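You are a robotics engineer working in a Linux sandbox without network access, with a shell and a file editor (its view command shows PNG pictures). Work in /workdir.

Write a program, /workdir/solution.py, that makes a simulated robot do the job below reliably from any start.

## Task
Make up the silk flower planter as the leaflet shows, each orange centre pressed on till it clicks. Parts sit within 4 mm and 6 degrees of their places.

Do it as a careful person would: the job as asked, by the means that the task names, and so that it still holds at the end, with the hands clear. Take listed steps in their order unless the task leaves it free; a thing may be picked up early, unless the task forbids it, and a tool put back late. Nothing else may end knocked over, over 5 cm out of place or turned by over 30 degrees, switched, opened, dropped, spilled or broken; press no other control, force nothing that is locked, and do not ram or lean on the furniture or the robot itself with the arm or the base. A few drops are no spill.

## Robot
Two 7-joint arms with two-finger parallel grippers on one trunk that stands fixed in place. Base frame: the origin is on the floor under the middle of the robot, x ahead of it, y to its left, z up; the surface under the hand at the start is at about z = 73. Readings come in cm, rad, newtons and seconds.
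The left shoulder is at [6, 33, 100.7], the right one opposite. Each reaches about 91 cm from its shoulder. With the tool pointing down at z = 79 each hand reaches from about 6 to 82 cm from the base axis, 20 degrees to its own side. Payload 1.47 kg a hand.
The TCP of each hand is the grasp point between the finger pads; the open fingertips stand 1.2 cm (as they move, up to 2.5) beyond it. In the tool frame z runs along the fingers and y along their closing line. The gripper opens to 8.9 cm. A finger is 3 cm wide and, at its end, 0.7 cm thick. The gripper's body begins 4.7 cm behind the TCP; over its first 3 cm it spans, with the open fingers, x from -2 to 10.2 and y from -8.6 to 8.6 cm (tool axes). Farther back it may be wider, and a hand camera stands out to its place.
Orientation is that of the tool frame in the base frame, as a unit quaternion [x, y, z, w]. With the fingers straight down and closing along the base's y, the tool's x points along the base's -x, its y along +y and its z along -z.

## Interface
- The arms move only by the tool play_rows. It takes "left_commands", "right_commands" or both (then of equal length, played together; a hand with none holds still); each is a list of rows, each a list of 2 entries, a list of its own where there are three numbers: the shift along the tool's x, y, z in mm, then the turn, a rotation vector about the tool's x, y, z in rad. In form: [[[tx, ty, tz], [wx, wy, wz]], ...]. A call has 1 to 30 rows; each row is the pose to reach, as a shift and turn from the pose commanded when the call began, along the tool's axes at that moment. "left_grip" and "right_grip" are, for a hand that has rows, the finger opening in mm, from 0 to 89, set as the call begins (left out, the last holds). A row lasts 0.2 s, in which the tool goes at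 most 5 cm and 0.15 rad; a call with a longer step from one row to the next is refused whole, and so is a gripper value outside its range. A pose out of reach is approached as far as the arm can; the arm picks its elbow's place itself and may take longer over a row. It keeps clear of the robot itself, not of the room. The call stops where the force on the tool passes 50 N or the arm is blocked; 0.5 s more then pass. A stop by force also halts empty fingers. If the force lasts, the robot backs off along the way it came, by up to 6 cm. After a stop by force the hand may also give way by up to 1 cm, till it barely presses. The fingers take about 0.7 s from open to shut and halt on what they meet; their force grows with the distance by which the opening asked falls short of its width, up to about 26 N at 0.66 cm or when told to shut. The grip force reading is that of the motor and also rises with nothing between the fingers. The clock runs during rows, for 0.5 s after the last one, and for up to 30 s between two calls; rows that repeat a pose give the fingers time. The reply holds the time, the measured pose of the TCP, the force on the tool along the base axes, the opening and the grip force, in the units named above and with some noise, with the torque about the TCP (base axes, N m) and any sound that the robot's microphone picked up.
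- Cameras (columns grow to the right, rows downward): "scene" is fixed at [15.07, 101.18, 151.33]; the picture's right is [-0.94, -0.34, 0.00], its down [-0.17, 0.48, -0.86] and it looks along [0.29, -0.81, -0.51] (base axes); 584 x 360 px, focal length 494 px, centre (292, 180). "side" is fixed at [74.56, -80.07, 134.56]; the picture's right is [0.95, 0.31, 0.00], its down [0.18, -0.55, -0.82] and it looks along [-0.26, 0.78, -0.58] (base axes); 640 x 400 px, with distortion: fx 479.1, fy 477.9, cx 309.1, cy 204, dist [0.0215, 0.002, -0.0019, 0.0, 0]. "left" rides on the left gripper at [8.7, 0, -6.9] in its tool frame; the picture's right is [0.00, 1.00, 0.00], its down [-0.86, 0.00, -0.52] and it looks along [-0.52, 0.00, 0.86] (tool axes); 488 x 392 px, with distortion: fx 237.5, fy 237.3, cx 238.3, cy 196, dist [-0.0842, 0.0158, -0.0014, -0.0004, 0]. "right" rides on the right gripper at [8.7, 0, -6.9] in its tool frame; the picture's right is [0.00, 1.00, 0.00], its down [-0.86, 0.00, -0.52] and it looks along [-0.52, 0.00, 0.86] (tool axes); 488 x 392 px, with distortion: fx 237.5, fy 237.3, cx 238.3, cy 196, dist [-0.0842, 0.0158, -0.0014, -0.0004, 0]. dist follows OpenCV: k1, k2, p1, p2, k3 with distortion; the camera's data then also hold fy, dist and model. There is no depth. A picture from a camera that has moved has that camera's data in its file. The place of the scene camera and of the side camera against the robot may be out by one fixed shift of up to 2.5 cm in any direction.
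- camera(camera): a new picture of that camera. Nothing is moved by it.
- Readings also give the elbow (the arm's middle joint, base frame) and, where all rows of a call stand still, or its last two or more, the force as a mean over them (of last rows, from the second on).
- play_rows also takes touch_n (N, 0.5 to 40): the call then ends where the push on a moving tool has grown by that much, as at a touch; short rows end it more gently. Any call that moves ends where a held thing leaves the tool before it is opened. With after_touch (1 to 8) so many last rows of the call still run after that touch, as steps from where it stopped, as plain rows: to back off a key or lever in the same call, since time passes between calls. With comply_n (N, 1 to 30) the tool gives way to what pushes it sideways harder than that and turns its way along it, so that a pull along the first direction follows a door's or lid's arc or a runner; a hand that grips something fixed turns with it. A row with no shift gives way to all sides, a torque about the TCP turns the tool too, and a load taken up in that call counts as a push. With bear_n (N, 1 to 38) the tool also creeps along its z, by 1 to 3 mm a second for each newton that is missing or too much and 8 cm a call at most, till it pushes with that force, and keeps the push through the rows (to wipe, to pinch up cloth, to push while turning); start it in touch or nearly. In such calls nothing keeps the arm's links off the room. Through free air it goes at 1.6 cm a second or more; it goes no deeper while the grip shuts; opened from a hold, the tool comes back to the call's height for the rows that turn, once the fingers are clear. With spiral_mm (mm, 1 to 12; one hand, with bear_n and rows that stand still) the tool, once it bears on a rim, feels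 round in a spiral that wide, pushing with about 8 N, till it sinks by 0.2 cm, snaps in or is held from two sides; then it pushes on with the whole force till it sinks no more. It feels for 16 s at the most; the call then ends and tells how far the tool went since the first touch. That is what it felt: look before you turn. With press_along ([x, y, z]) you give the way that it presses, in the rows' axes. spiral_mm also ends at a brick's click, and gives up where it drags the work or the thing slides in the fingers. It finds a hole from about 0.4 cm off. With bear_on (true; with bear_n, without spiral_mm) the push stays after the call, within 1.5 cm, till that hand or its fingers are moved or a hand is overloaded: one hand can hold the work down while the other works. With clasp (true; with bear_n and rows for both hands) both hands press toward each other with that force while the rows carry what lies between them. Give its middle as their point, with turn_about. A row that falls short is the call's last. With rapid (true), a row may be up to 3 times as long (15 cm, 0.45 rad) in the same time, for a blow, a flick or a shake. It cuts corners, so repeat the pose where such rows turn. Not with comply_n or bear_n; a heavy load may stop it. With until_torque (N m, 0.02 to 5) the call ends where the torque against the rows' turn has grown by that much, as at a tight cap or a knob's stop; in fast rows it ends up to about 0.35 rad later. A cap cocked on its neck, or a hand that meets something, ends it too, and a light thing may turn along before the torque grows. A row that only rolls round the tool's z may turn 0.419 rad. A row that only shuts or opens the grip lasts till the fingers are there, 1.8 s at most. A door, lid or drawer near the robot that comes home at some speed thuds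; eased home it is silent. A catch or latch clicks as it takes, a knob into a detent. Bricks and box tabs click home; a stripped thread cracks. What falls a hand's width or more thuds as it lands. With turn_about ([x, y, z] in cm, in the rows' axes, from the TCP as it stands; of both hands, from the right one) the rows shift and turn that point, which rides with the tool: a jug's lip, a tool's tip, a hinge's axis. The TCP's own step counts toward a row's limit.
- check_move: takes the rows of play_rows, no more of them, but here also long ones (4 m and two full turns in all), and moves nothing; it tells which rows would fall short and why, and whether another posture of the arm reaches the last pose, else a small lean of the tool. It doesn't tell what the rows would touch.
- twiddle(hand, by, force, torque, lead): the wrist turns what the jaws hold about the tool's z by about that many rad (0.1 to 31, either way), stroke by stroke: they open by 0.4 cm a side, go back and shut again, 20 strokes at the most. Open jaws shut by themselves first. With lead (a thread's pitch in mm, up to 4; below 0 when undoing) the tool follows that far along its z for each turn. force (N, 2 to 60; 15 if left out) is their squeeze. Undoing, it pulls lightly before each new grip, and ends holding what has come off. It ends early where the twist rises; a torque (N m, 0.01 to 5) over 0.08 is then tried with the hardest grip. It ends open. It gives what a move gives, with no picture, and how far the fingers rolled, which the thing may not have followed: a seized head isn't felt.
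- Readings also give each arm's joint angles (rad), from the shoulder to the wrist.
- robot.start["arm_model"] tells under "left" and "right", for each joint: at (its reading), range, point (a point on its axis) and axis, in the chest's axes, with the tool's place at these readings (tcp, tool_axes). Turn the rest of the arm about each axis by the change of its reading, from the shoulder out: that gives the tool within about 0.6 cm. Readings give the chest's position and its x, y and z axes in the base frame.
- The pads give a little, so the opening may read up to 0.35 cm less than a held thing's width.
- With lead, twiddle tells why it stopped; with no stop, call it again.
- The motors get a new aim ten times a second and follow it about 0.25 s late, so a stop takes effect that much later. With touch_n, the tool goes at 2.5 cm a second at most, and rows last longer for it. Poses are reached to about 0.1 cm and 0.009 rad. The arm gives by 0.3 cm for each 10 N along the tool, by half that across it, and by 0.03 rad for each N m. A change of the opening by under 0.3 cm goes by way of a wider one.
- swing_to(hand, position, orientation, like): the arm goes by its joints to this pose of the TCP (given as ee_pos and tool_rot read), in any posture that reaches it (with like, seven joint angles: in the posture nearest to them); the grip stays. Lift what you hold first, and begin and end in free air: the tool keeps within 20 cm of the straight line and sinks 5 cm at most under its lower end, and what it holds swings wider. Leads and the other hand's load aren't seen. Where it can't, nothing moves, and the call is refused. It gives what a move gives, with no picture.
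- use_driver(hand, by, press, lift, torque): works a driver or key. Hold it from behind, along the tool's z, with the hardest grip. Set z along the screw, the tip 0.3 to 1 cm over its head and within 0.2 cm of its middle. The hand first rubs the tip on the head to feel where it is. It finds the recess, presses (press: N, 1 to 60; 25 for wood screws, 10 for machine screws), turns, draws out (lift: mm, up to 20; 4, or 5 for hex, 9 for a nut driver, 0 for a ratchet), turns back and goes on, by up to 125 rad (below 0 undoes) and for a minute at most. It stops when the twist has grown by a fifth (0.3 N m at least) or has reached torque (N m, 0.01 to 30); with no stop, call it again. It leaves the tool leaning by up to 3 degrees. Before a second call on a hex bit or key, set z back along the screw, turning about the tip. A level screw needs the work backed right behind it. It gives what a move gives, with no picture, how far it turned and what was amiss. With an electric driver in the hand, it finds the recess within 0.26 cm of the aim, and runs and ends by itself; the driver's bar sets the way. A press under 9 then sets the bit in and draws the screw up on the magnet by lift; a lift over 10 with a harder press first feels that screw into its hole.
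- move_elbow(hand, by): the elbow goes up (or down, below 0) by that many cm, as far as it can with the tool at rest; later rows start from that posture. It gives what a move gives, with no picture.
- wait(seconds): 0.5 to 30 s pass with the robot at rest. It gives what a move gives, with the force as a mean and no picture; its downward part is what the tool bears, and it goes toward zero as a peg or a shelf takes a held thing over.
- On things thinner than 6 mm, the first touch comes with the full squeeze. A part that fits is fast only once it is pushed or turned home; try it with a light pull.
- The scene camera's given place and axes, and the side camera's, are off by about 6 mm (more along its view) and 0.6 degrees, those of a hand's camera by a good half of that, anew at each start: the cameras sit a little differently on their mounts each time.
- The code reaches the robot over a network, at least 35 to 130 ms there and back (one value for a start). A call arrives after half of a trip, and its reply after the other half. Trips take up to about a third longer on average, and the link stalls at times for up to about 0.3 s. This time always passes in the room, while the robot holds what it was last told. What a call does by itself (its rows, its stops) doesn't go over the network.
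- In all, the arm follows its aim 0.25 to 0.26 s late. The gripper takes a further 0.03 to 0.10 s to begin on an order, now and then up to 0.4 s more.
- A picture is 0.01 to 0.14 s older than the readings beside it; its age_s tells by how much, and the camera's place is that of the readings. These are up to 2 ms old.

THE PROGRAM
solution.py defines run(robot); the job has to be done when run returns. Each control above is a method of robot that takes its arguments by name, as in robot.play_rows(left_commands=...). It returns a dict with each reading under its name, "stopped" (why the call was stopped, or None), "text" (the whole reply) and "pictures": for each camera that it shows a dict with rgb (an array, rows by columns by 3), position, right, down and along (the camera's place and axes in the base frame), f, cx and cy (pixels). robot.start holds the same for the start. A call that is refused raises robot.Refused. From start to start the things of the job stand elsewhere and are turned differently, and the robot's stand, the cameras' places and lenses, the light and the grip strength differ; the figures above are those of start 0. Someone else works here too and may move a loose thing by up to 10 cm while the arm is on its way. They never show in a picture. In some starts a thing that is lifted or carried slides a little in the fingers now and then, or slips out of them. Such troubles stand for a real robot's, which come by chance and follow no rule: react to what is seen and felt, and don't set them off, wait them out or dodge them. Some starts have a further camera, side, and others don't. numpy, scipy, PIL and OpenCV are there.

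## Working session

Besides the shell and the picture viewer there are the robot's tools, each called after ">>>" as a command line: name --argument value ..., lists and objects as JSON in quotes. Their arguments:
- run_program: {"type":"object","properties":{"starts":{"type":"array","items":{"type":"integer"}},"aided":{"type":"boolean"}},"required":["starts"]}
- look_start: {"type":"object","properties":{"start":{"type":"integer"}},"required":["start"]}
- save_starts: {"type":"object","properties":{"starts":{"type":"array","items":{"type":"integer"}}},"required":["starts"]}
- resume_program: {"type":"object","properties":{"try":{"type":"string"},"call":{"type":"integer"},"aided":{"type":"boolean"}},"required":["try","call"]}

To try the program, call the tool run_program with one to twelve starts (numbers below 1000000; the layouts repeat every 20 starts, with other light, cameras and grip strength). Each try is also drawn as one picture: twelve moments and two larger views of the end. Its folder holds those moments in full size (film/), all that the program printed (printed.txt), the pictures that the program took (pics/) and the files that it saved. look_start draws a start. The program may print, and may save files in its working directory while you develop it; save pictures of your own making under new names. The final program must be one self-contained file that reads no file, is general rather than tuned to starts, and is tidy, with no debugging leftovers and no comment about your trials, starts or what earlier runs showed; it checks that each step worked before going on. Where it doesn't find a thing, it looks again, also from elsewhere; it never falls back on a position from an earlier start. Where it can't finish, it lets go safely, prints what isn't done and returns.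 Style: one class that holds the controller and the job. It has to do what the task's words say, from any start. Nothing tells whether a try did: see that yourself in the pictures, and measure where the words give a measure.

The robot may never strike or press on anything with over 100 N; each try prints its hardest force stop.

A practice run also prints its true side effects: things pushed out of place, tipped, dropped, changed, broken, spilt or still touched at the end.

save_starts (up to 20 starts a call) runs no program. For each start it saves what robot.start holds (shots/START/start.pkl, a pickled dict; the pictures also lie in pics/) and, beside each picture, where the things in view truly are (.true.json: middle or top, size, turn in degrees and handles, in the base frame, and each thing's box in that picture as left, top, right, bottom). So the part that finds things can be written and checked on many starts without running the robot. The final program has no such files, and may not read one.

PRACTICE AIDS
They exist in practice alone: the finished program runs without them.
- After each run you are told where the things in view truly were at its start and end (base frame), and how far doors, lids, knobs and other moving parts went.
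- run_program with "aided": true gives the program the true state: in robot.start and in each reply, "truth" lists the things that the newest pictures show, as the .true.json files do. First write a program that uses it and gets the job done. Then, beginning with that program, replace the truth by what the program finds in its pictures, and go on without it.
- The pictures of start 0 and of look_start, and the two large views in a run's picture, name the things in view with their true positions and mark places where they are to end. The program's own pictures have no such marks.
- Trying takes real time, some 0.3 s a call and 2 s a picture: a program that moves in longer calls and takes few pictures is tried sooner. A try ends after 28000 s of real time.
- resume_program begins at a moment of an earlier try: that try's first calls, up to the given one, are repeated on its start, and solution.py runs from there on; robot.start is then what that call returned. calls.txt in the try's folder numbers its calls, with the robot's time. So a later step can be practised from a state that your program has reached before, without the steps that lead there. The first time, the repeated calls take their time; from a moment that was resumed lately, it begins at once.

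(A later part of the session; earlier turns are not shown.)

```bash
cd /workdir && sed -n 1,420p solution.py
```

```text
"""Makes up the silk flower planter: bow pick, stems, leaf pairs, calyxes, petal cups and centres.

Lengths are in cm and angles in degrees. A hand's pose is [x, y, z, yaw, pitch, roll]: at yaw 0
its camera is on the robot's side, and the pitch leans the fingers away from the camera. A part's
place is the middle of its foot, and its heights count from there.
"""
from collections import Counter
from itertools import product
from types import SimpleNamespace as Record

import cv2
import numpy as np
from scipy import ndimage
from scipy.optimize import least_squares, minimize
from scipy.spatial.transform import Rotation

UP = np.array([0.0, 0.0, 1.0])
SIDE = {"left": 1, "right": -1}
SHOULDER = {hand: np.array([6.0, 33.0 * side, 100.7]) for hand, side in SIDE.items()}
REST = {hand: np.array([34.0, 54.0 * side, 104.0, 55.0 * side, 0.0, 0.0]) for hand, side in SIDE.items()}
REST_JOINTS = (-0.64, -0.43, 0.0, 2.25, 0.0, 1.3, -2.83)  # the elbow up, and the last joint ready for a whole turn
NEAREST, REACH = 21.0, 64.0
CAMERA = np.array([8.7, 0.0, -6.9])
CAMERA_LEAN = 31.1
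FULL_OPENING = 8.9
GRIP_SHIFT = 0.09  # the shut fingers meet this far along the tool's y
PITCHES = (0, 8, -8, 16, -16, 24, -24, 31, -31)
FALLEN_PITCHES = (0, 15, -15, 25, -25, 35, -35, -45, -56)
RELEASE_PITCHES = (-67, 46)  # the ends of the range in which the hand can stand a part on the table

TABLE_Z = 73.0
MAP_ORIGIN = np.array([8.0, -66.0])
MAP_CELL = 0.25
MAP_SHAPE = (381, 529)
MARGINS = (0.25, 0.75, 1.25, 2.0)

# Middle hue, half its range and least saturation, in log chroma against the table's colour.
COLOURS = {
    "orange": (67, 9, 0.48), "yellow": (88, 12, 0.3), "green": (148, 42, 0.25),
    "purple": (280, 22, 0.45), "pink": (320, 21, 0.3), "red": (346, 22, 0.4),
}

# The planter's x runs from its front to its back, and its y to the left as seen from the front.
PLANTER_TOP = 4.7
HOLES = {"pink": (0.8, 8.8), "yellow": (0.8, 0.0), "purple": (0.8, -8.8), "bow": (-2.6, -4.4)}
FLOWERS = ("pink", "yellow", "purple")
STEM_TOP, STEM_SHOULDER = 14.5, 11.1
RACK_FLOOR, RACK_TOP, RACK_PITCH = 0.5, 2.45, 3.8
LEAFLET_SLOPE = 2.0


def revolved(*profile):
    """Corner points of a convex round body with this (radius, height) profile."""
    turn = np.linspace(0, 2 * np.pi, 24, endpoint=False)
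    return np.vstack([np.c_[r * np.cos(turn), r * np.sin(turn), np.full(24, z)] for r, z in profile])


def block(half_x, half_y, bottom, top):
    return np.array([(x, y, z) for x in (-half_x, half_x) for y in (-half_y, half_y) for z in (bottom, top)])


def wings(*corners):
    """Two convex pieces along x, made by mirroring these corners in x and y."""
    half = np.array([(x, side * y, z) for x, y, z in corners for side in (1, -1)])
    return [half, half * [-1, 1, 1]]


# In the leaflet's order. shape: the convex pieces that show in the part's colour; bulk: the room
# it takes; level: a height at which it is broad; width: what the fingers read on it; gap: how much
# wider they open; hold: the height that they grip, and low: that of their ends; seat: its foot's
# height over the table when in place, and drop: from how far above that it is let go.
KINDS = {
    "bow": Record(
        shape=[block(0.45, 0.71, 4.7, 5.47)] + wings((0.4, 0.5, 5.1), (0.4, 0.5, 5.35), (3.43, 0.81, 4.67), (3.43, 0.81, 5.76)),
        bulk=block(3.8, 0.85, 0, 5.7), level=5.2, width=1.6, gap=1.8, hold=5.15, low=4.2, seat=1.5, drop=0.0),
    "stem": Record(
        shape=[revolved((0.45, 0), (0.43, 9.55)), revolved((0.75, 5.1), (0.75, 5.5)), revolved((0.23, 9.5), (0.23, 13))],
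        bulk=revolved((0.55, 0), (0.55, 13)), level=8.0, width=0.85, gap=1.5, hold=8.8, low=7.7, seat=1.5, drop=0.0),
    "leaf": Record(
        shape=[revolved((0.84, 0), (0.84, 1.23))] + wings((0.8, 0.4, 0.15), (1.8, 1.22, 0.69), (3.0, 1.12, 1.12), (4.15, 0.1, 1.1)),
        bulk=np.vstack(wings((3.0, 1.2, 0), (3.0, 1.2, 1.4), (4.2, 0.2, 1.4))),
        level=0.8, width=1.8, gap=1.5, hold=0.9, low=0.15, seat=7.1, drop=0.35),
    "calyx": Record(
        shape=[revolved((1.0, 0), (1.45, 0.58), (1.48, 0.84))],
        bulk=revolved((1.65, 0), (1.65, 1.1)), level=0.7, width=3.25, gap=1.4, hold=0.8, low=0.15, seat=11.1, drop=0.0),
    "large": Record(
        shape=[revolved((1.21, 0), (2.44, 0.7), (2.73, 1.48), (2.75, 1.83))],
        bulk=revolved((2.9, 0), (2.9, 2.1)), level=1.4, width=5.65, gap=1.3, hold=1.5, low=0.3, seat=12.1, drop=0.0),
    "small": Record(
        shape=[revolved((1.2, 0), (1.59, 0.6), (1.87, 1.46), (1.89, 1.86))],
        bulk=revolved((2.05, 0), (2.05, 2.1)), level=1.4, width=4.05, gap=1.3, hold=1.6, low=0.9, seat=12.9, drop=0.5),
    "centre": Record(
        shape=[revolved((0.68, 0), (0.71, 1.97), (0.4, 2.47))],
        bulk=revolved((0.8, 0), (0.8, 2.6)), level=1.3, width=1.6, gap=1.6, hold=2.0, low=1.38, seat=13.8, drop=0.0),
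}
BOW_STICK = revolved((0.43, 0), (0.43, 4.7))
LENGTHS = {"bow": 7.0, "leaf": 8.3}
LYING_TILTS = {"bow": 85, "stem": 87, "leaf": 72, "calyx": 70, "large": 70, "small": 70, "centre": 90}
PICKS = ("bow", "stem")
SLIP_ONS = ("leaf", "calyx", "large", "small", "centre")
# The top of a hub: its height, and the radii between which the edge of its bore shows.
HUBS = {"leaf": (1.36, 0.3, 0.64), "calyx": (0.94, 0.1, 0.6), "large": (0.72, 0.1, 0.6), "small": (0.75, 0.1, 0.6)}
# The edge of a wing that a finger can push on: its height and its distance from the long axis.
WING_EDGES = {"bow": (5.7, 0.77), "leaf": (1.05, 1.15)}
WANTED = ([("bow", "red", 1), ("stem", "green", 3), ("leaf", "green", 3), ("calyx", "green", 3), ("centre", "orange", 3)]
          + [(kind, colour, 1) for kind in ("large", "small") for colour in FLOWERS])


def heading(yaw):
    """Level unit vector at this yaw."""
    angle = np.radians(yaw)
    return np.array([np.cos(angle), np.sin(angle), 0.0])


def spin(yaw):
    """Rotation about the vertical."""
    return np.column_stack([heading(yaw), heading(yaw + 90), UP])


def bearing(vector):
    return np.degrees(np.arctan2(vector[..., 1], vector[..., 0]))


def wrapped(angle, period=360):
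    return (angle + period / 2) % period - period / 2


def ramp(value, width):
    """Rises from 0 to 1 over this width round zero."""
    return np.clip(value / width + 0.5, 0, 1)


def tool_axes(angles):
    """The tool's axes for a [yaw, pitch, roll], or for a list of them."""
    return Rotation.from_euler("ZYX", np.multiply(angles, [1, -1, 1]), degrees=True).as_matrix() * [-1, 1, -1]


def tool_angles(axes):
    """The [yaw, pitch, roll] for the tool's axes, or for a list of them."""
    return Rotation.from_matrix(axes * [-1, 1, -1]).as_euler("ZYX", degrees=True) * [1, -1, 1]


def upright_pitch(axis):
    """The hand's pitch at which this axis, given in the tool's frame, points up."""
    return np.degrees(np.arctan2(-axis[..., 0], -axis[..., 2]))


def fingertip(opening):
    """How far the fingers' ends stand beyond the TCP."""
    return np.sqrt(5.5 ** 2 - (opening / 2 - 0.9) ** 2) - 2.974


def gripper_points(opening):
    """Points on the gripper's surface in the tool's frame, and which of them lie on the fingers."""
    def along(*corners):
        return [a + (b - a) * t for a, b in zip(np.array(corners), np.array(corners[1:]))
                for t in np.linspace(0, 1, int(np.linalg.norm(b - a) / 0.8) + 2)]

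    def both_sides(outline, half_width):
        return [(x, side * (opening / 2 + y), fingertip(opening) + z)
                for y, z in outline for side in (1, -1) for x in np.linspace(-half_width, half_width, 5)]

    fingers = both_sides(along((0, -3), (0, 0), (0.75, 0), (0.75, -1.3), (1.5, -1.4), (1.5, -3.0)), 1.5)
    rest = both_sides(along((1.5, -3.0), (2.4, -3.5), (5.0, -6.0), (5.0, -8.0)), 1.6)
    rest += [(x, y, z) for x, z in along((-3.75, -8), (-2.2, -3.8), (2.2, -3.8), (3.75, -8)) for y in np.linspace(-5.2, 5.2, 11)]
    rest += [(x, y, z) for x, z in along((4, -11), (7.4, -6.2), (10.9, -6.2), (10.9, -9.7)) for y in (-1.4, 0, 1.4)]
    rest += [(x, y, z) for x, z in along((-3.8, -7.7), (-5.8, -7.7), (-5.8, -12)) for y in (-2.4, -0.8, 0.8, 2.4)]
    rest += list(revolved((5.2, -11), (5.0, -16), (5.0, -21), (6.0, -26)))
    return np.array(fingers + rest), np.arange(len(fingers) + len(rest)) < len(fingers)


def cells(points):
    """Map indices of points in space."""
    index = np.rint((points[..., :2] - MAP_ORIGIN) / MAP_CELL).astype(int)
    return np.clip(index[..., 0], 0, MAP_SHAPE[0] - 1), np.clip(index[..., 1], 0, MAP_SHAPE[1] - 1)


def raised(pose, height):
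    return pose + np.r_[0, 0, height, 0, 0, 0]


class PlanterMaker:
    """Drives the arms, reads the hand cameras and does the job."""

    def __init__(self, robot):
        self.robot = robot
        self.reading = robot.start
        self.mounts = {hand: np.zeros(6) for hand in SIDE}
        self.offsets = {hand: np.zeros(3) for hand in SIDE}
        self.wood = {}
        self.table = TABLE_Z
        self.planter = self.rack = self.clutter = self.bare = None
        self.stains = {}
        self.parts = []
        self.shunned = {hand: [] for hand in SIDE}
        self.held = None
        self.heard = ""
        self.hand = "right"
        self.aim, self.pose = {}, {}
        for hand in SIDE:
            self.aim[hand] = at, axes = self.tool(hand)
            self.pose[hand] = np.r_[at, tool_angles(axes)]

    # ---------------------------------------------------------------- moving

    def tool(self, hand):
        """The measured place and axes of a hand's TCP."""
        return (np.array(self.reading[hand + "_ee_pos"]) - self.offsets[hand],
                Rotation.from_quat(self.reading[hand + "_tool_rot"]).as_matrix())

    def opening(self):
        return self.reading[self.hand + "_grip_width"]

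    def rows(self, poses):
        """The poses as shifts and turns from the commanded pose; the turn grows on past a half turn."""
        at, axes = self.aim[self.hand]
        rows, last = [], np.zeros(3)
        for pose in poses:
            turn = Rotation.from_matrix(axes.T @ tool_axes(pose[3:])).as_rotvec()
            other = turn * (1 - 2 * np.pi / max(np.linalg.norm(turn), 1e-6))
            last = other if np.linalg.norm(other - last) < np.linalg.norm(turn - last) else turn
            rows.append([(10 * (pose[:3] - at) @ axes).tolist(), last.tolist()])
        return rows

    def play(self, poses, opening=None, touch=None):
        """Takes the working hand through the poses, one a row. Returns False if it was stopped."""
        hand = self.hand
        while len(poses):
            count = 30 if np.ptp(np.vstack([self.pose[hand], poses[:30]])[:, 3:], axis=0).sum() < 160 else 20
            chunk, poses = poses[:count], poses[count:]
            order = {hand + "_commands": self.rows(chunk)}
            if opening is not None:
                order[hand + "_grip"] = 10 * float(opening)
            if touch:
                order["touch_n"] = touch
            self.reading = self.robot.play_rows(**order)
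            self.heard += str(self.reading.get("heard") or "")
            at, axes = self.tool(hand)
            if self.reading["stopped"] or not poses.size and np.linalg.norm(at - chunk[-1][:3]) > 1.0:
                pose = self.nearest_on(np.vstack([self.pose[hand], chunk]), at, axes)
                on_course = np.linalg.norm(pose[:3] - at) < 0.4
                self.pose[hand] = pose if on_course else np.r_[at, pose[3:]]
                self.aim[hand] = (pose[:3], tool_axes(pose[3:])) if on_course else (at, axes)
                return False
            self.pose[hand] = chunk[-1]
            self.aim[hand] = chunk[-1][:3], tool_axes(chunk[-1][3:])
        if not touch:
            self.trim_aim()
        return True

    def trim_aim(self):
        """Takes up some of the drift between the pose thought to be commanded and the readings."""
        (at, axes), (aim_at, aim_axes) = self.tool(self.hand), self.aim[self.hand]
        turn = Rotation.from_matrix(axes @ aim_axes.T).as_rotvec()
        self.aim[self.hand] = aim_at + 0.65 * (at - aim_at), Rotation.from_rotvec(0.3 * turn).as_matrix() @ aim_axes

    @staticmethod
    def nearest_on(course, at, axes):
        """The pose on a course of poses that is nearest to this place and these axes."""
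        poses = np.vstack([np.linspace(a, b, 25) for a, b in zip(course, course[1:])])
        turned = np.linalg.norm(tool_axes(poses[:, 3:]) - axes, axis=(1, 2))
        return poses[np.argmin(np.linalg.norm(poses[:, :3] - at, axis=1) + 3 * turned)]

    def steps(self, corners, stride):
        """Rows from the hand's pose through these corners, easing off at the end."""
        poses = [self.pose[self.hand]]
        for corner in corners:
            change = corner - poses[-1]
            count = np.ceil(max(np.linalg.norm(change[:3]) / stride, np.linalg.norm(change[3:]) / 7.5) - 1e-6)
            poses += list(np.linspace(poses[-1], corner, int(count) + 1)[1:])
        if len(poses) > 1 and stride > 0.5:
            poses.insert(-1, 0.25 * poses[-2] + 0.75 * poses[-1])
        return np.array(poses[1:] + poses[-1:])

    def slide(self, pose, stride=1.5, opening=None, touch=None):
        """Goes straight to a pose near by. Returns False if the hand was stopped."""
        return self.play(self.steps([pose], stride), opening, touch)

    def settle(self, pose):
        """Homes in on a pose in free air."""
        for _ in range(4):
            error = (self.tool(self.hand)[0] - pose[:3]) * [1, 1, 0.4]
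            if np.linalg.norm(error) < 0.08 and np.allclose(self.pose[self.hand], pose):
                return
            self.slide(pose, 0.4)

    def set_fingers(self, opening):
        return self.play(np.array([self.pose[self.hand]] * 3), opening)

    def feasible(self, poses, then):
        """Asks the robot whether the working hand can go through these poses and then through some more."""
        rows = self.rows(np.vstack([poses[::-(len(poses) // 24 + 1)][::-1], *then]))
        try:
            return f"{self.hand} hand would fall short" not in self.robot.check_move(**{self.hand + "_commands": rows})
        except self.robot.Refused:
            return True

    def try_travel(self, goal, opening=None, then=()):
        """Goes to a pose through free air, over the obstacles once they are known. Returns False if it has no way."""
        corners = [goal] if self.clutter is None else self.route(goal, opening)
        poses = self.steps(corners, 3.0 if self.held else 4.0)
        if not corners or not self.feasible(poses, then):
            self.shunned[self.hand].append(goal)
            return False
        if not self.play(poses, opening):
            self.set_fingers(None)
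            self.check_hold()
            self.shunned[self.hand].append(goal)
            raise RuntimeError(f"the {self.hand} arm was stopped on its way")
        self.check_hold()
        return True

    def travel(self, goal, opening=None, then=()):
        if not self.try_travel(goal, opening, then):
            raise RuntimeError(f"the {self.hand} arm has no way to {goal[:3].round()}")

    def swivelled(self):
        """Whether the working arm's elbow has wandered so far round that its joints may reach their ends."""
        return abs(self.reading[self.hand + "_joint angles"][2]) > 0.9

    def swing_home(self):
        """Lifts the working hand and swings the arm by its joints into its posture of rest, if need be from higher up."""
        hand = self.hand
        at, axes = REST[hand][:3], tool_axes(REST[hand][3:])
        for height in (102, 105, 108, 111):
            if self.pose[hand][2] < height:
                self.slide(raised(self.pose[hand], height - self.pose[hand][2]), 3.0)
            try:
                self.reading = self.robot.swing_to(hand=hand, position=(at + self.offsets[hand]).tolist(), like=list(REST_JOINTS),
                                                   orientation=Rotation.from_matrix(axes).as_quat().tolist())
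            except self.robot.Refused:
                continue
            at, axes = self.tool(hand) if self.reading["stopped"] else (at, axes)
            self.pose[hand], self.aim[hand] = np.r_[at, tool_angles(axes)], (at, axes)
            return
        raise RuntimeError(f"the {hand} arm has no way to its rest")

    def park(self):
        """Takes the working hand to rest, if need be by way of a pose nearer to its shoulder."""
        hand, pose = self.hand, self.pose[self.hand]
        if not self.try_travel(REST[hand], FULL_OPENING):
            outward = heading(bearing(pose[:3] - SHOULDER[hand]))
            self.try_travel(np.r_[(SHOULDER[hand] + 42 * outward)[:2], 104, pose[3], 0, 0])
            self.swing_home()
        elif self.swivelled():
            self.swing_home()

    def use(self, hand):
        """Makes this the working hand, in a good posture and with the other at rest out of its way."""
        if hand != self.hand or self.swivelled():
            self.park()
        self.hand = hand

    @staticmethod
    def stretch(hand, poses):
        """Distance from the shoulder to the wrist joint at each pose."""
        fingers = tool_axes(poses[..., 3:])[..., 2]
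        span = SHOULDER[hand] - poses[..., :3] + 24.7 * fingers
        along = np.sum(span * fingers, axis=-1)
        return np.hypot(along, np.sqrt(np.sum(span * span, axis=-1) - along ** 2) - 7.6)

    @staticmethod
    def wound(hand, poses):
        """The poses with their yaws put into the one turn that the arm's last joint has."""
        outward = bearing(poses[:, :2] - SHOULDER[hand][:2])
        poses = poses.copy()
        poses[:, 3] = outward + SIDE[hand] * ((SIDE[hand] * (poses[:, 3] - outward)) % 360)
        return poses

    def within_reach(self, hand, poses):
        """Which poses suit the arm's length and last joint, keep off the arm at rest and have not failed before."""
        stretch = self.stretch(hand, poses)
        outward = poses[:, :2] - SHOULDER[hand][:2]
        forearm = np.c_[outward, -0.9 * np.linalg.norm(outward, axis=1)]
        twist = bearing(np.einsum("ni,nij->nj", forearm, tool_axes(poses[:, 3:])))
        able = (stretch < REACH) & (stretch > NEAREST) & (abs(twist) < 165)
        for shunned in self.shunned[hand]:
            able &= np.linalg.norm((poses - shunned) * [1, 1, 0, 0.15, 0.15, 0.15], axis=1) > 2.5
        return able & (SIDE[hand] * poses[:, 1] > -np.interp(poses[:, 0], [30, 50], [16, 30]))

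    # ---------------------------------------------------------------- pictures

    def photograph(self):
        """Takes a picture with the working hand's camera and frees it of distortion."""
        hand = self.hand
        picture = self.robot.camera(camera=hand)["pictures"][hand]
        lens = np.array([[picture["f"], 0, picture["cx"]],
                         [0, picture.get("fy", picture["f"]), picture["cy"]], [0, 0, 1.0]])
        rgb = np.asarray(picture["rgb"], np.float32)
        maps = cv2.initUndistortRectifyMap(lens, np.array(picture.get("dist", [0.0] * 5)), None, lens,
                                           rgb.shape[1::-1], cv2.CV_32FC1)
        rgb = cv2.remap(cv2.GaussianBlur(rgb, (0, 0), 0.6), *maps, cv2.INTER_LINEAR)
        u, _, vt = np.linalg.svd(np.column_stack([picture["right"], picture["down"], picture["along"]]))
        view = Record(hand=hand, log=np.log(rgb + 6), lens=lens, given_axes=u @ vt, masks={},
                      given_origin=np.array(picture["position"], float))
        view.open = self.past_gripper(view, self.opening())
        self.mount(view, self.mounts[hand])
        return view

    def mount(self, view, correction):
        """Sets a picture's camera pose from the given one, the mount's error and the arm's offset."""
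        view.origin = view.given_origin + view.given_axes @ correction[:3] - self.offsets[view.hand]
        view.axes = view.given_axes @ Rotation.from_rotvec(correction[3:]).as_matrix()

    @staticmethod
    def past_gripper(view, opening):
        """Mask of the pixels that the hand's own gripper leaves free."""
        cos, sin = np.cos(np.radians(CAMERA_LEAN)), np.sin(np.radians(CAMERA_LEAN))
        axes = np.array([[0, -cos, -sin], [1, 0, 0], [0, -sin, cos]])
        mask = np.ones(view.log.shape[:2], np.uint8)
        tip, inner = fingertip(opening), opening / 2 - 0.15
        for side in (1, -1):
            for outline in (((0, 0.2), (1.1, 0.2), (1.9, -1.2), (1.9, -4.5), (0, -4.5)),
                            ((0, -3.0), (2.6, -3.0), (5.6, -6.0), (5.6, -8.0), (0, -8.0))):
                corners = np.array([(x, side * (inner + y), tip + z) for y, z in outline for x in (-1.7, 1.7)])
                pixels = (corners - CAMERA) @ axes @ view.lens.T
                cv2.fillConvexPoly(mask, cv2.convexHull((pixels[:, :2] / pixels[:, 2:]).astype(np.int32)), 0)
        mask[int(view.lens[1, 2] + 0.6 * view.lens[1, 1]):] = 0
        return mask.astype(np.float32)
```

```bash
cd /workdir && sed -n 420,680p solution.py
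```

```text
    @staticmethod
    def project(view, points):
        pixels = (points - view.origin) @ view.axes @ view.lens.T
        return pixels[..., :2] / np.maximum(pixels[..., 2:], 1e-3)

    def sample(self, view, image, points):
        """Values of an image of this view at a two-dimensional array of points in space."""
        pixels = self.project(view, points).astype(np.float32)
        return cv2.remap(image, pixels[..., 0], pixels[..., 1], cv2.INTER_LINEAR)

    def balance(self, views):
        """Takes the commonest colour over the middle of the table as each camera's reference."""
        x, y = np.mgrid[32:70:0.5, -45:45:0.5]
        points = np.dstack([x, y, np.full_like(x, self.table)])
        for hand in {view.hand for view in views}:
            log = np.vstack([self.sample(view, view.log, points)[self.sample(view, view.open, points) == 1]
                             for view in views if view.hand == hand])
            chroma = np.diff(log, axis=1)
            counts, *edges = np.histogram2d(*chroma.T, bins=150, range=[(-1, 0.5), (-1, 0.5)])
            peak = np.unravel_index(ndimage.gaussian_filter(counts, 2.5).argmax(), counts.shape)
            near = np.linalg.norm(chroma - [edges[0][peak[0]], edges[1][peak[1]]], axis=1) < 0.08
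            self.wood[hand] = np.median(log[near], axis=0)

    def mask(self, view, colour):
        """How surely each pixel shows this colour, the table or the planter's moss."""
        if colour not in view.masks:
            log = view.log - self.wood[view.hand]
            a, b = log[..., 0] - log[..., 1], log[..., 1] - log[..., 2]
            hue, strength = np.degrees(np.arctan2(b, a)), np.hypot(a, b)
            if colour == "table":
                warmth = 0.6 * a + 0.8 * b
                mask = (abs(0.6 * b - 0.8 * a) < 0.07) & (warmth > -0.13) & (warmth < 0.25) & (log[..., 1] > -1.0)
                mask = cv2.morphologyEx(mask.astype(np.uint8), cv2.MORPH_OPEN, np.ones((4, 4), np.uint8))
            elif colour == "moss":
                mask = (abs(wrapped(hue - 160)) < 30) & (strength > 0.16) & (strength < 0.38)
            else:
                middle, spread, least = COLOURS[colour]
                if colour == "green":
                    moss = cv2.morphologyEx(self.mask(view, "moss"), cv2.MORPH_OPEN, np.ones((4, 4), np.uint8))
                    least = least + 0.27 * cv2.dilate(moss, np.ones((5, 5), np.uint8))
                mask = ramp(strength - least, 0.25) * ramp(spread - abs(wrapped(hue - middle)), 6)
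            view.masks[colour] = (mask * view.open).astype(np.float32)
        return view.masks[colour]

    def votes(self, views, colour, height):
        """For each cell of the map, in how many views the point at this height shows the colour."""
        total = np.zeros(MAP_SHAPE, np.float32)
        for view in views:
            corner = np.r_[MAP_ORIGIN, self.table + height] - view.origin
            if corner[2] < -2:
                plane = view.lens @ view.axes.T @ np.column_stack([(0, MAP_CELL, 0), (MAP_CELL, 0, 0), corner])
                total += cv2.warpPerspective(self.mask(view, colour), plane, MAP_SHAPE[::-1],
                                             flags=cv2.INTER_LINEAR | cv2.WARP_INVERSE_MAP)
        return total

    def patches(self, views, colour, heights, least, gap=0.0):
        """Map points of each patch, gaps allowed, that shows the colour at all these heights and hardly ever the table."""
        showing = np.ones(MAP_SHAPE, bool)
        for height in heights:
            seen = self.votes(views, colour, height)
            showing &= (seen >= least) & (seen > 3 * self.votes(views, "table", height))
        labels, count = ndimage.label(self.widened(np.uint8(showing), gap / 2), np.ones((3, 3)))
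        return [np.argwhere(showing & (labels == label + 1)) * MAP_CELL + MAP_ORIGIN for label in range(count)]

    def round_middle(self, view, guess, inner, outer, search):
        """Finds the middle of level concentric rings near the guess, and how unround they look."""
        turn = np.linspace(0, 2 * np.pi, 40, endpoint=False)
        rings = np.arange(inner, outer, 0.05)[:, None, None] * np.c_[np.cos(turn), np.sin(turn), 0 * turn]
        if self.sample(view, view.open, guess + rings).mean() < 0.93:
            return guess, np.inf

        def uneven(shift):
            values = self.sample(view, view.log, guess + np.r_[shift, 0] + rings)
            return ((values - values.mean(1, keepdims=True)) / (values.std((0, 1)).mean() + 0.01)).ravel()

        steps = np.arange(-search, search + 0.01, 0.15)
        shift = np.array(min(((x, y) for x in steps for y in steps), key=lambda s: np.mean(uneven(s) ** 2)))
        for _ in range(5):
            slope = np.column_stack([uneven(shift + e) - uneven(shift - e) for e in 0.03 * np.eye(2)]) / 0.06
            shift -= np.clip(np.linalg.lstsq(slope, uneven(shift), rcond=None)[0], -0.1, 0.1)
        return guess + np.r_[shift, 0], np.mean(uneven(shift) ** 2)

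    def window(self, part, view, colour, points, margin):
        """An enlarged cut-out of a colour's mask round these points of a part, or None if they are out of sight.

        What other parts show there in that colour counts as unknown, and what they may hide counts less.
        """
        pixels = self.project(view, points)
        if self.sample(view, view.open, points[None]).mean() < 0.35:
            return None
        distance = np.linalg.norm(points.mean(0) - view.origin)
        scale = view.lens[0, 0] / distance
        zoom = max(1.0, 22 / scale)
        low = pixels.min(0) - 1.3 * margin * scale
        size = np.minimum((np.ptp(pixels, axis=0) + 2.6 * margin * scale) * zoom, 900).astype(int)
        shift = np.c_[zoom * np.eye(2), -zoom * low]
        free = view.open if colour == part.colour else view.open - self.mask(view, part.colour)
        seen, free = (cv2.warpAffine(image, shift, tuple(size)) for image in (self.mask(view, colour), free))
        window = Record(view=view, low=low, zoom=zoom, seen=seen, area=(scale * zoom) ** 2)
        nearer = [piece for other in self.others(part) for piece in self.pieces(other)
                  if np.linalg.norm(piece.mean(0) - view.origin) < distance - 1]
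        known = 1 - seen * cv2.dilate(self.outline(window, self.lookalikes(part)), np.ones((7, 7), np.uint8))
        known *= 1 - 0.6 * (1 - seen) * self.outline(window, nearer)
        window.seen, window.free = seen * known, free * known
        window.gain = cv2.GaussianBlur(2 * window.seen - window.free, (0, 0), 2.0)
        return window

    def outline(self, window, pieces):
        """Draws convex pieces as they would show in the window."""
        view = window.view
        drawn = np.zeros(window.seen.shape, np.uint8)
        for piece in pieces:
            if (piece[0] - view.origin) @ view.axes[:, 2] > 4:
                pixels = np.clip((self.project(view, piece) - window.low) * window.zoom, -2000, 2000)
                cv2.fillConvexPoly(drawn, cv2.convexHull(np.rint(16 * pixels).astype(np.int32)), 1, shift=4)
        return drawn

    def fit(self, part, views, posed, steps, margin):
        """Varies the arguments of posed, which gives a part's pieces, till they cover the part's colours.

        Returns the arguments and the overlap (0 to 1) in each view that has the part in sight.
        """
        start = np.zeros(len(steps))
        pieces, own = posed(start), len(KINDS[part.kind].shape)
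        layers = [(part.colour, slice(own))] + [("green", slice(own, None))] * (len(pieces) > own)
        windows = [(self.window(part, view, colour, np.vstack(pieces[layer]), margin), layer)
                   for view in views for colour, layer in layers]
        windows = [(window, layer) for window, layer in windows if window]
        if not windows:
            return start, np.zeros(1)

        def misfit(values):
            moved = posed(values)
            cover = sum(np.vdot(self.outline(window, moved[layer]).astype(np.float32), window.gain) / window.area
                        for window, layer in windows)
            return 0.3 * values @ values / max(margin, 1) ** 2 - cover

        best = start
        for size in (1.0, -0.3):
            best = minimize(misfit, best, method="Nelder-Mead", options={
                "initial_simplex": best + np.vstack([start, size * np.diag(steps)]),
                "xatol": 0.01, "fatol": 0.01, "maxfev": 30 * len(steps)}).x
        sums = {id(window.view): np.zeros(2) for window, _ in windows}
        for window, layer in windows:
            drawn = self.outline(window, posed(best)[layer])
            around = window.seen * cv2.dilate(drawn, np.ones((23, 23), np.uint8))
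            inside = drawn * window.free
            both, either = np.minimum(around, inside).sum(), np.maximum(around, inside).sum()
            sums[id(window.view)] += np.array([both, either + 0.1 * drawn.sum() + 1]) / window.area
        return best, np.array([both / either for both, either in sums.values()])

    def standing(self, part):
        """Whether a part stands upright on the table or in the rack."""
        return part.axes[2, 2] > 0.9999 and part.at[2] < self.table + RACK_FLOOR + 0.1

    def pieces(self, part, at=None, axes=None, whole=False):
        """The pieces of a part that can show, at its own place or at this one; the bow's stick only for the whole."""
        at, axes = (part.at, part.axes) if at is None else (at, axes)
        in_rack = self.standing(part) and part.at[2] > self.table + RACK_FLOOR / 2
        floor = self.table + (PLANTER_TOP if part.hole else RACK_TOP * in_rack)
        shape = KINDS[part.kind].shape + [BOW_STICK] * (whole and part.kind == "bow")
        return [np.maximum(at + piece @ axes.T, [-np.inf, -np.inf, floor]) for piece in shape]

    def others(self, part=None):
        """The parts besides this one whose places are known."""
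        return [other for other in self.parts
                if other is not part and not other.lost and not (self.held and other is self.held.part)]

    def lookalikes(self, part):
        """The pieces of the other parts that can show in this one's colour."""
        def hues(thing):
            return [COLOURS[thing.colour]] + [COLOURS["green"]] * (thing.kind == "bow")

        return [piece for other in self.others(part)
                if any(abs(a[0] - b[0]) < a[1] + b[1] for a, b in product(hues(part), hues(other)))
                for piece in self.pieces(other, whole=True)]

    def measure(self, part, views, margin=0.8, turn=0):
        """Fits a part's place, and its yaw if it has one, to the views. Returns the fitted copy."""
        long = part.kind in LENGTHS

        def pose(values):
            return part.at + [values[0], values[1], 0], spin(turn + 10 * values[2] if long else 0) @ part.axes

        best, overlaps = self.fit(part, views, lambda values: self.pieces(part, *pose(values)),
                                  [margin / 3] * 2 + [0.5] * long, margin)
        at, axes = pose(best)
        return Record(**{**vars(part), "at": at, "axes": axes, "overlap": np.percentile(overlaps, 65)})

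    def share(self, part, view, colour):
        """How much of the place where a part should be shows this colour, or NaN if that is out of sight."""
        piece = self.pieces(part)[0]
        points = (0.4 * piece.mean(0) + 0.6 * piece)[None]
        in_sight = self.sample(view, view.open, points).sum()
        return self.sample(view, self.mask(view, colour), points).sum() / in_sight if in_sight > 2 else np.nan

    # ---------------------------------------------------------------- the scene

    def hole(self, name, planter=None):
        planter = planter or self.planter
        return planter.at + spin(planter.yaw) @ np.r_[HOLES[name], PLANTER_TOP]

    def mossy(self, views, gap=0.0):
        """The place, and the yaw across it, of each patch of moss that has the planter's size."""
        for points in sorted(self.patches(views, "moss", [PLANTER_TOP], max(0.5, len(views) / 6), gap), key=len, reverse=True):
            middle, sides, angle = cv2.minAreaRect(points.astype(np.float32))
            if abs(max(sides) - 23.5) < 3 and abs(min(sides) - 7) < 2:
                yield np.r_[middle, self.table], angle if sides[0] < sides[1] else angle + 90

    def spot_planter(self, views):
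        """Finds the planter by its moss and then, from nearer, its front by the bow's hole."""
        for at, across in self.mossy(views):
            views.append(self.shoot(at + [-12, 0, 27], 0, 0))
            ways = [Record(at=at, yaw=wrapped(across + turn)) for turn in (0, 180)]
            matches = [self.match_holes(views[-1], way) for way in ways]
            scores = [rings.sum() for _, rings in matches]
            if max(scores) > 2.5 and np.ptp(scores) > 0.4:
                front = np.argmax(scores)
                return Record(at=at + matches[front][0], yaw=ways[front].yaw)
        return None

    def ringlike(self, view, middles):
        """How much each of these places looks like the ring of a hole: moss round it and none on it."""
        around, upon = (self.sample(view, self.mask(view, "moss"), middles[:, None] + revolved((radius, 0))).mean(1)
                        for radius in (1.3, 0.7))
        return ramp(around - 0.55, 0.3) * (1 - upon)

    def match_holes(self, view, planter):
        """The shift of the planter that best lays its holes on rings in the view, and how ringlike each is then."""
        steps = np.arange(-2.5, 2.6, 0.25)
        shifts = np.array(list(product(steps, steps, [0])))
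        rings = np.array([self.ringlike(view, self.hole(name, planter) + shifts) for name in HOLES])
        best = rings.sum(0).argmax()
        return shifts[best], rings[:, best]

    def rings(self, views):
        """Where the rings of the planter's empty holes show: (view, hole, pixel) for each."""
        found = []
        for view in views:
            shift = self.match_holes(view, self.planter)[0]
            for name in HOLES:
                middle, unround = self.round_middle(view, self.hole(name) + shift, 0.6, 1.15, 0.6)
                if unround < 0.2 and self.ringlike(view, middle[None])[0] > 0.4:
                    found.append((view, name, self.project(view, middle)))
        return found

    def calibrate(self, views):
        """Works out from the rings how each camera sits on its hand, and where the planter stands."""
        rings = self.rings([view for view in views if np.linalg.norm(view.origin - self.planter.at) < 50])
        if min(sum(view.hand == hand for view, _, _ in rings) for hand in SIDE) < 12:
            return False
        guess, before = self.planter, self.offsets

        def errors(values):
            self.mounts = {"left": values[:6], "right": values[6:12]}
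            self.offsets = {"left": values[12:15], "right": -values[12:15]}
            self.planter = Record(at=guess.at + values[15:18], yaw=guess.yaw + values[18])
            for view in views:
                self.mount(view, self.mounts[view.hand])
            misses = [self.project(view, self.hole(name)) - pixel for view, name, pixel in rings]
```

```bash
cd /workdir && sed -n 680,980p solution.py
```

```text
            misses = [self.project(view, self.hole(name)) - pixel for view, name, pixel in rings]
            return np.r_[np.ravel(misses), 0.2 * values[:15]]

        errors(least_squares(errors, np.zeros(19), loss="soft_l1", f_scale=0.3).x)
        self.table = self.planter.at[2]
        self.aim = {hand: (at + before[hand] - self.offsets[hand], axes) for hand, (at, axes) in self.aim.items()}
        return True

    def skyline(self, views):
        """Height map of what may stand on the table: it reaches up to where the table shows past it."""
        heights = np.zeros(MAP_SHAPE, np.float32)
        solid = np.ones(MAP_SHAPE, bool)
        for height in np.r_[0:3:0.5, 3:29:1.0]:
            heights[solid] = height
            solid &= self.votes(views, "table", height) < 1.2
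        return heights

    def carve(self, views):
        """Maps the things that are not part of the job, and where they show the colours of its parts."""
        heights = self.skyline(views)
        seen = heights == 0
        beyond_edge = ndimage.maximum_filter1d(np.cumsum(seen, axis=0), 61, axis=1) == 0
        before_edge = ndimage.minimum_filter1d(np.cumsum(seen, axis=0), 5, axis=1) == 0
        before_edge &= ndimage.binary_dilation(beyond_edge, np.ones((3, 1)), iterations=24)
        known = self.widened(self.footprints(self.bulks()), 1.0) > 0
        heights[known | before_edge] = 0
        heights = cv2.morphologyEx(heights, cv2.MORPH_OPEN, np.ones((3, 3), np.uint8))
        boards = cv2.morphologyEx(np.sign(heights), cv2.MORPH_OPEN, np.ones((41, 101), np.uint8))
        boards = self.widened(boards, 1.0) > 0
        leaning = LEAFLET_SLOPE * (MAP_CELL * np.cumsum(boards, axis=0, dtype=np.float32) + 0.5)
        self.clutter = np.where(boards, np.minimum(self.widened(heights, 1.0), leaning), heights)
        self.bare = (seen | known) & ~before_edge
        for colour in COLOURS:
            showing = np.max([self.votes(views, colour, height) for height in (0.5, 1.5, 3.0)], axis=0) > 2.5
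            self.stains[colour] = self.widened(np.float32(showing & (self.clutter > 0)), 0.75) > 0

    def candidates(self, views, kind, colour):
        """Upright parts of a kind that the views show, the likeliest first."""
        form = KINDS[kind]
        foot = RACK_FLOOR if kind == "stem" else 0.0
        span = np.ptp(form.bulk[:, 0])
        heights = (4, 6, 8.5, 11.5) if kind == "stem" else [form.level]
        found = []
        for points in self.patches(views, colour, heights, min(1.5, len(views) / 2)):
            middle, sides, angle = cv2.minAreaRect(points.astype(np.float32))
            if not 0.6 * span - 1 < max(sides) < 1.3 * span + 1:
                continue
            at = np.r_[middle, self.table + foot]
            part = Record(kind=kind, colour=colour, at=at, axes=spin(angle + 90 * (sides[0] < sides[1])),
                          hole=None, lost=False, hemmed=False, moves=0)
            heart, above = (at + revolved((0.3, height))[None] for height in (form.level, form.bulk[:, 2].max() + 3.5))
            showing = [view for view in views if self.sample(view, self.mask(view, colour), heart).mean() > 0.3]
            taller = [view for view in showing if self.sample(view, self.mask(view, colour), above).mean() > 0.5]
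            if len(showing) >= min(2, len(views)) and (kind not in ("large", "small") or len(taller) < 0.75 * len(showing)):
                showing.sort(key=lambda view: np.linalg.norm(view.origin - at))
                found.append(self.measure(part, showing[:6]))
        return sorted(found, key=lambda part: -part.overlap)

    def collect(self, views):
        """Takes the likeliest candidates as the job's parts. Returns whether all were found."""
        self.parts = []
        found = [(part, count) for kind, colour, count in WANTED for part in self.candidates(views, kind, colour)]
        for part, count in sorted(found, key=lambda entry: -entry[0].overlap):
            alike = sum((other.kind, other.colour) == (part.kind, part.colour) for other in self.parts)
            if part.overlap > 0.42 and alike < count and all(np.linalg.norm(other.at - part.at) > 2 for other in self.parts):
                self.parts.append(part)
        self.spot_rack(views)
        return len(self.parts) == sum(count for _, _, count in WANTED)

    def spot_rack(self, views):
        """The rack lies along the row of its stems and reaches on to its one empty hole."""
        feet = np.array([part.at for part in self.parts if part.kind == "stem"])
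        if len(feet) == 3:
            middle = np.r_[feet.mean(0)[:2], self.table]
            row = RACK_PITCH * np.linalg.svd(feet - feet.mean(0))[2][0]
            unround = [min(self.round_middle(view, middle + end * 2 * row + RACK_TOP * UP, 0.2, 1.0, 0.3)[1] for view in views)
                       for end in (1, -1)]
            middle += row / 2 * np.sign(unround[1] - unround[0])
            self.rack = middle + block(2 * RACK_PITCH, 2.2, 0, RACK_TOP) @ spin(bearing(row)).T

    def shoot(self, camera, yaw, pitch):
        """Takes a picture from this place of the camera, or as near to it as the arm reaches."""
        self.use(self.hand)
        angles = (yaw * SIDE[self.hand], pitch, 0)
        pose = np.r_[camera - tool_axes(angles) @ CAMERA, angles]
        while self.stretch(self.hand, pose) > REACH - 1:
            pose[:3] += 0.5 * heading(bearing(SHOULDER[self.hand] - pose[:3]))
        self.try_travel(pose, FULL_OPENING)
        return self.photograph()

    def survey(self):
        """Looks the table over with both hands: finds the planter, the parts and all that is in the way."""
        views = []
        for self.hand in ("right", "left"):
            self.swing_home()
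        for x, y in ((34, 31), (34, 6), (42, -8), (44, 20), (24, 8)):
            views.append(self.shoot([x, y, 109], 20 * (y > 15), 0))
            if len(views) > 1:
                self.balance(views)
                self.planter = self.spot_planter(views)
                if self.planter:
                    break
        else:
            raise RuntimeError("the planter was not found")
        for again in (0, 1):
            for hand in ("right", "left") if again else SIDE:
                self.use(hand)
                views += self.sweep(again)
            self.balance(views)
            if self.calibrate(views) and self.collect(views):
                if again or all(part.overlap > (0.68 if part.kind in HUBS else 0.55) for part in self.parts):
                    self.carve(views)
                    return
        raise RuntimeError("some parts were not found")

    def sweep(self, again):
        """Pictures of the hand's half of the table from high up, then of the planter from all sides."""
        side = SIDE[self.hand]
        x, y, _ = self.planter.at
        high = [] if side > 0 and not again else [((34, 31 * side, 109), 20, 0), ((34, 6 * side, 109), 0, 0)]
        high += [((x - 12, 14 * side, 110), 90, 0), ((x - 16, 22 * side, 112), 180, -20),
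                 ((x + 14, y + 38 * side, 114), 180, -28), ((x + 10, y + 16 * side, 114), 165, -28),
                 ((x - 2, y + 52 * side, 110), 270, 0)]
        views = [self.shoot(np.add(camera, [-5 * again, -5 * again * side, 0]), yaw, pitch) for camera, yaw, pitch in high]
        for distance, yaw, pitch, lean in ((27, 270, 0, 26), (24, 170, -22, 9), (27, 90, -10, 11), (29, 20, 16, 42), (21, 0, 0, 21)):
            ray = np.sin(np.radians(lean)) * heading(yaw * side) - np.cos(np.radians(lean)) * UP
            views.append(self.shoot(self.planter.at + PLANTER_TOP * UP - (distance + 3 * again) * ray, yaw, pitch))
        return views

    # ---------------------------------------------------------------- planning

    def bulks(self, without=()):
        """The room that the planter, the rack and the parts take, as sets of corner points."""
        bulks = [self.planter.at + block(4.2, 12.5, 0, 4.8) @ spin(self.planter.yaw).T]
        bulks += [] if self.rack is None else [self.rack]
        return bulks + [part.at + KINDS[part.kind].bulk @ part.axes.T for part in self.others()
                        if all(part is not skipped for skipped in without)]

    def flowers(self):
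        """The room that the finished flowers take."""
        return [np.r_[self.hole(name)[:2], self.table] + revolved((3.0, 0), (3.0, 16.3)) for name in FLOWERS]

    def footprints(self, bulks):
        """Height map of these bulks."""
        heights = np.zeros(MAP_SHAPE, np.float32)
        for bulk in sorted(bulks, key=lambda points: points[:, 2].max()):
            corners = np.rint(16 * (bulk[:, 1::-1] - MAP_ORIGIN[::-1]) / MAP_CELL).astype(np.int32)
            cv2.fillConvexPoly(heights, cv2.convexHull(corners), bulk[:, 2].max() - self.table, shift=4)
        return heights

    @staticmethod
    def widened(heights, margin):
        size = 2 * round(margin / MAP_CELL) + 1
        return cv2.dilate(heights, cv2.getStructuringElement(cv2.MORPH_ELLIPSE, (size, size)))

    def terrain(self, without=(), extra=()):
        """Height maps of all that stands on the table, grown by each of the margins."""
        heights = np.maximum(self.clutter, self.footprints(self.bulks(without) + list(extra)))
        return [self.table + self.widened(heights + (heights > 0) * np.float32(margin / 2 - 0.1), margin) for margin in MARGINS]

    def surroundings(self, part):
        """The terrain for taking a part: without it, and without a flower that it has fallen on to."""
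        return self.terrain([part] + [other for other in self.others(part) if other.hole and other.at[2] < part.at[2]
                                      and np.linalg.norm((other.at - part.at)[:2]) < 1.5])

    @staticmethod
    def shortfall(terrain, poses, opening, room, load=None):
        """How far each pose would have to rise for the gripper and its load to keep this much room."""
        points, fingers = gripper_points(opening)
        if load is not None:
            points, fingers = np.vstack([points, load]), np.r_[fingers, np.ones(len(load), bool)]
        world = poses[:, None, :3] + points @ tool_axes(poses[:, 3:]).transpose(0, 2, 1)
        index = cells(world)
        return np.max(np.where(fingers, terrain[room][index], terrain[room + 1][index] + 0.3) - world[..., 2], axis=1)

    def best_pose(self, hand, poses, terrain, openings, lift, costs=0.0, load=None):
        """The roomiest and easiest of the poses, as (cost, pose); the hand must also reach lift above it."""
        poses = self.wound(hand, np.asarray(poses, float))
        costs = costs + abs(poses[:, 3] - 20 * SIDE[hand]) / 150
        able = self.within_reach(hand, poses) & self.within_reach(hand, raised(poses, lift))
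        poses, costs = poses[able], costs[able]
        if not len(poses):
            return np.inf, None
        costs += 0.6 * np.maximum(self.stretch(hand, raised(poses, lift)) - REACH + 2, 0)
        for room, penalty in enumerate((np.inf, 2.5, 1.0)):
            tight = np.max([self.shortfall(terrain, poses, opening, room, load) for opening in openings], axis=0) > 0
            costs[tight] += penalty
        return costs.min(), poses[costs.argmin()]

    @staticmethod
    def grips(kind):
        """The ways to hold an upright part: by either hand at many pitches, and a long part also by its ends.

        A leaf pair can also be taken gently by its nearer wing, even askew, but only to bring it into the open.
        Each grip tells where the foot lies in the tool's frame, the part's yaw against the hand's, and how far
        the fingers shut: no farther than the squeeze needs, so that they meet nothing else if the part is gone.
        """
        form = KINDS[kind]
        flat = form.hold - form.low < 1.0
        holds = [Record(pitch=pitch, turn=0, width=form.width, opening=form.width + form.gap, wing=0.0,
                        aside=np.clip(pitch / 25, -0.8, 0.8) * flat, cost=abs(pitch) / (8 if flat else 14)) for pitch in PITCHES]
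        if kind in LENGTHS:
            holds += [Record(**{**vars(hold), "turn": 90, "width": LENGTHS[kind], "cost": hold.cost + 3,
                                "opening": min(LENGTHS[kind] + 1.4, FULL_OPENING)}) for hold in holds]
        if kind == "leaf":
            holds = [hold for hold in holds if hold.turn or abs(hold.pitch) != 8]
            for hold in holds:
                if hold.pitch and not hold.turn:
                    hold.aside, hold.cost = 0.35 * np.sign(hold.pitch), hold.cost + 2
            holds += [Record(pitch=pitch * end, turn=turn, width=2.4, opening=3.4 + abs(turn) / 50, wing=2.7 * end,
                             aside=0.8 * end, cost=8 + abs(turn) / 12)
                      for pitch, end, turn in product((31, 38, 45, 54), (1, -1), (0, 12, -12, 25, -25, 38, -38))]
        for hold in holds:
            hold.shut = hold.width - 0.25 if hold.wing else max(hold.width - 1.1, 0.0)
            cos, sin = np.cos(np.radians(hold.pitch)), np.sin(np.radians(hold.pitch))
            depth = (form.hold - form.low - (1.5 - abs(hold.aside)) * abs(sin)) / cos
            hold.foot = (np.array([hold.aside, GRIP_SHIFT, fingertip(hold.width) - depth])
                         + (hold.wing * heading(hold.turn) - form.hold * UP) @ tool_axes([0, hold.pitch, 0]))
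        return [Record(**vars(hold), hand=hand, drop=form.drop) for hold in holds for hand in SIDE]

    @staticmethod
    def poses_for(grip, at, yaw=None):
        """The poses that put a gripped part's foot at this place, the part lying along the yaw if one is given."""
        yaws = np.arange(0, 360, 10) if yaw is None else yaw - grip.turn + np.array([0, 180])
        angles = np.array([(turn, grip.pitch, 0) for turn in yaws], float)
        return np.c_[at - tool_axes(angles) @ grip.foot, angles]

    def fallen_grasps(self, part, grip):
        """Poses for taking a part that lies anyhow, and their costs: the least if it can then be turned upright."""
        form = KINDS[part.kind]
        axis = part.axes[:, 2]
        closing = part.axes[:, 0 if grip.turn else 1] if part.kind in LENGTHS else None
        turn, pitch, aside, depth = np.array(list(product(
            range(0, 360, 15), FALLEN_PITCHES, (-1.25, -0.6, 0, 0.6, 1.25), (0.2, 0.45, 0.8)))).T
        angles = np.c_[turn + (bearing(axis) if closing is None else bearing(closing) + 90), pitch, 0 * turn]
        axes = tool_axes(angles)
        askew = abs(axes[:, :, 1] @ axis) if closing is None else np.linalg.norm(np.cross(axes[:, :, 1], closing), axis=1)

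        def overhang(lean):
            sin, cos = np.sin(np.radians(lean)), np.cos(np.radians(lean))
            return 1.5 * abs(sin) - aside * sin + depth * cos

        upright = upright_pitch(axis @ axes)
        release = np.clip(upright, *((-67, 67) if part.kind in PICKS else RELEASE_PITCHES))
        tilt = abs(upright - release)
        fall = np.maximum(overhang(release) - np.where(tilt > 45, grip.width / 2, form.hold), 0)
        in_vain = tilt > (92 if part.kind in HUBS else 0)
        costs = (8 * askew + 9 * in_vain + tilt / 20 + 1.5 * fall + abs(aside) - 3 * (depth - 0.8)
                 + (abs(release) + abs(pitch)) / 40 + 3 * (part.kind == "leaf") * bool(grip.turn))
        floor = np.vstack(self.pieces(part, whole=True))[:, 2].min()
        heart = np.maximum(part.at + form.hold * axis, [-np.inf, -np.inf, floor + 0.5])
        pads = np.c_[aside, np.full_like(aside, GRIP_SHIFT), fingertip(grip.width) - depth]
        able = (askew < 0.45) & (heart[2] - overhang(pitch) > floor + 0.12)
        return np.c_[heart - np.einsum("nij,nj->ni", axes, pads), angles][able], costs[able]

    def grasp(self, part, grip, terrain):
        """The best pose for taking a part with this grip, as (cost, pose). A hemmed-in part is also tried as if fallen."""
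        choices = []
        if self.standing(part):
            choices.append((self.poses_for(grip, part.at, bearing(part.axes[:, 0]) if part.kind in LENGTHS else None), grip.cost))
        if not grip.pitch and (part.hemmed or not choices):
            poses, costs = self.fallen_grasps(part, grip)
            choices.append((poses, costs + 10 * len(choices)))
        return min((self.best_pose(grip.hand, poses, terrain, (grip.width, grip.opening), 3.5, costs) for poses, costs in choices),
                   key=lambda way: way[0], default=(np.inf, None))

    def easiest_grip(self, part, terrain):
        """The best way to take a part, as (cost, grip)."""
        return min(((self.grasp(part, grip, terrain)[0] + 0.3 * (grip.hand != self.hand), grip) for grip in self.grips(part.kind)),
                   key=lambda way: way[0])

    def setting(self, kind, grip, hole, terrain):
        """The best pose in which a part that is held so is let go at this hole, as (cost, pose)."""
        form = KINDS[kind]
        at = np.r_[self.hole(hole)[:2], self.table + form.seat + grip.drop]
        poses = self.poses_for(grip, at, self.planter.yaw + 90 if kind in LENGTHS else None)
        lift = self.hover(kind) - at[2]
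        return self.best_pose(grip.hand, poses, terrain, (grip.width, min(grip.width + 0.8, FULL_OPENING)), lift)

    def entry(self, kind):
        """Height at which a part's foot meets the hole or the stem that takes it."""
        return self.table + (PLANTER_TOP if kind in PICKS else STEM_TOP)

    def hover(self, kind):
        """Height of a part's foot from which the camera sees the hole or the flower under it."""
        return self.entry(kind) + (3.5 if kind in PICKS else 2.5)

    def built(self, hole):
        return [part for part in self.parts if part.hole == hole]

    def loose(self, *kinds):
        return [part for part in self.others() if part.kind in kinds and not part.hole]

    # A plan names a part, a grip and the holes that the part may go to; with none, it is only set down elsewhere.

    def plan_room(self, part):
        """A plan to move away the nearest loose part of those that keep the fingers from this one."""
        near = [other for other in self.loose(*SLIP_ONS) if other is not part and other.moves < 3
                and np.linalg.norm(other.at - part.at) < 14]
        if near and np.isfinite(self.easiest_grip(part, self.terrain([part] + near))[0]):
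            for other in sorted(near, key=lambda other: np.linalg.norm(other.at - part.at)):
```

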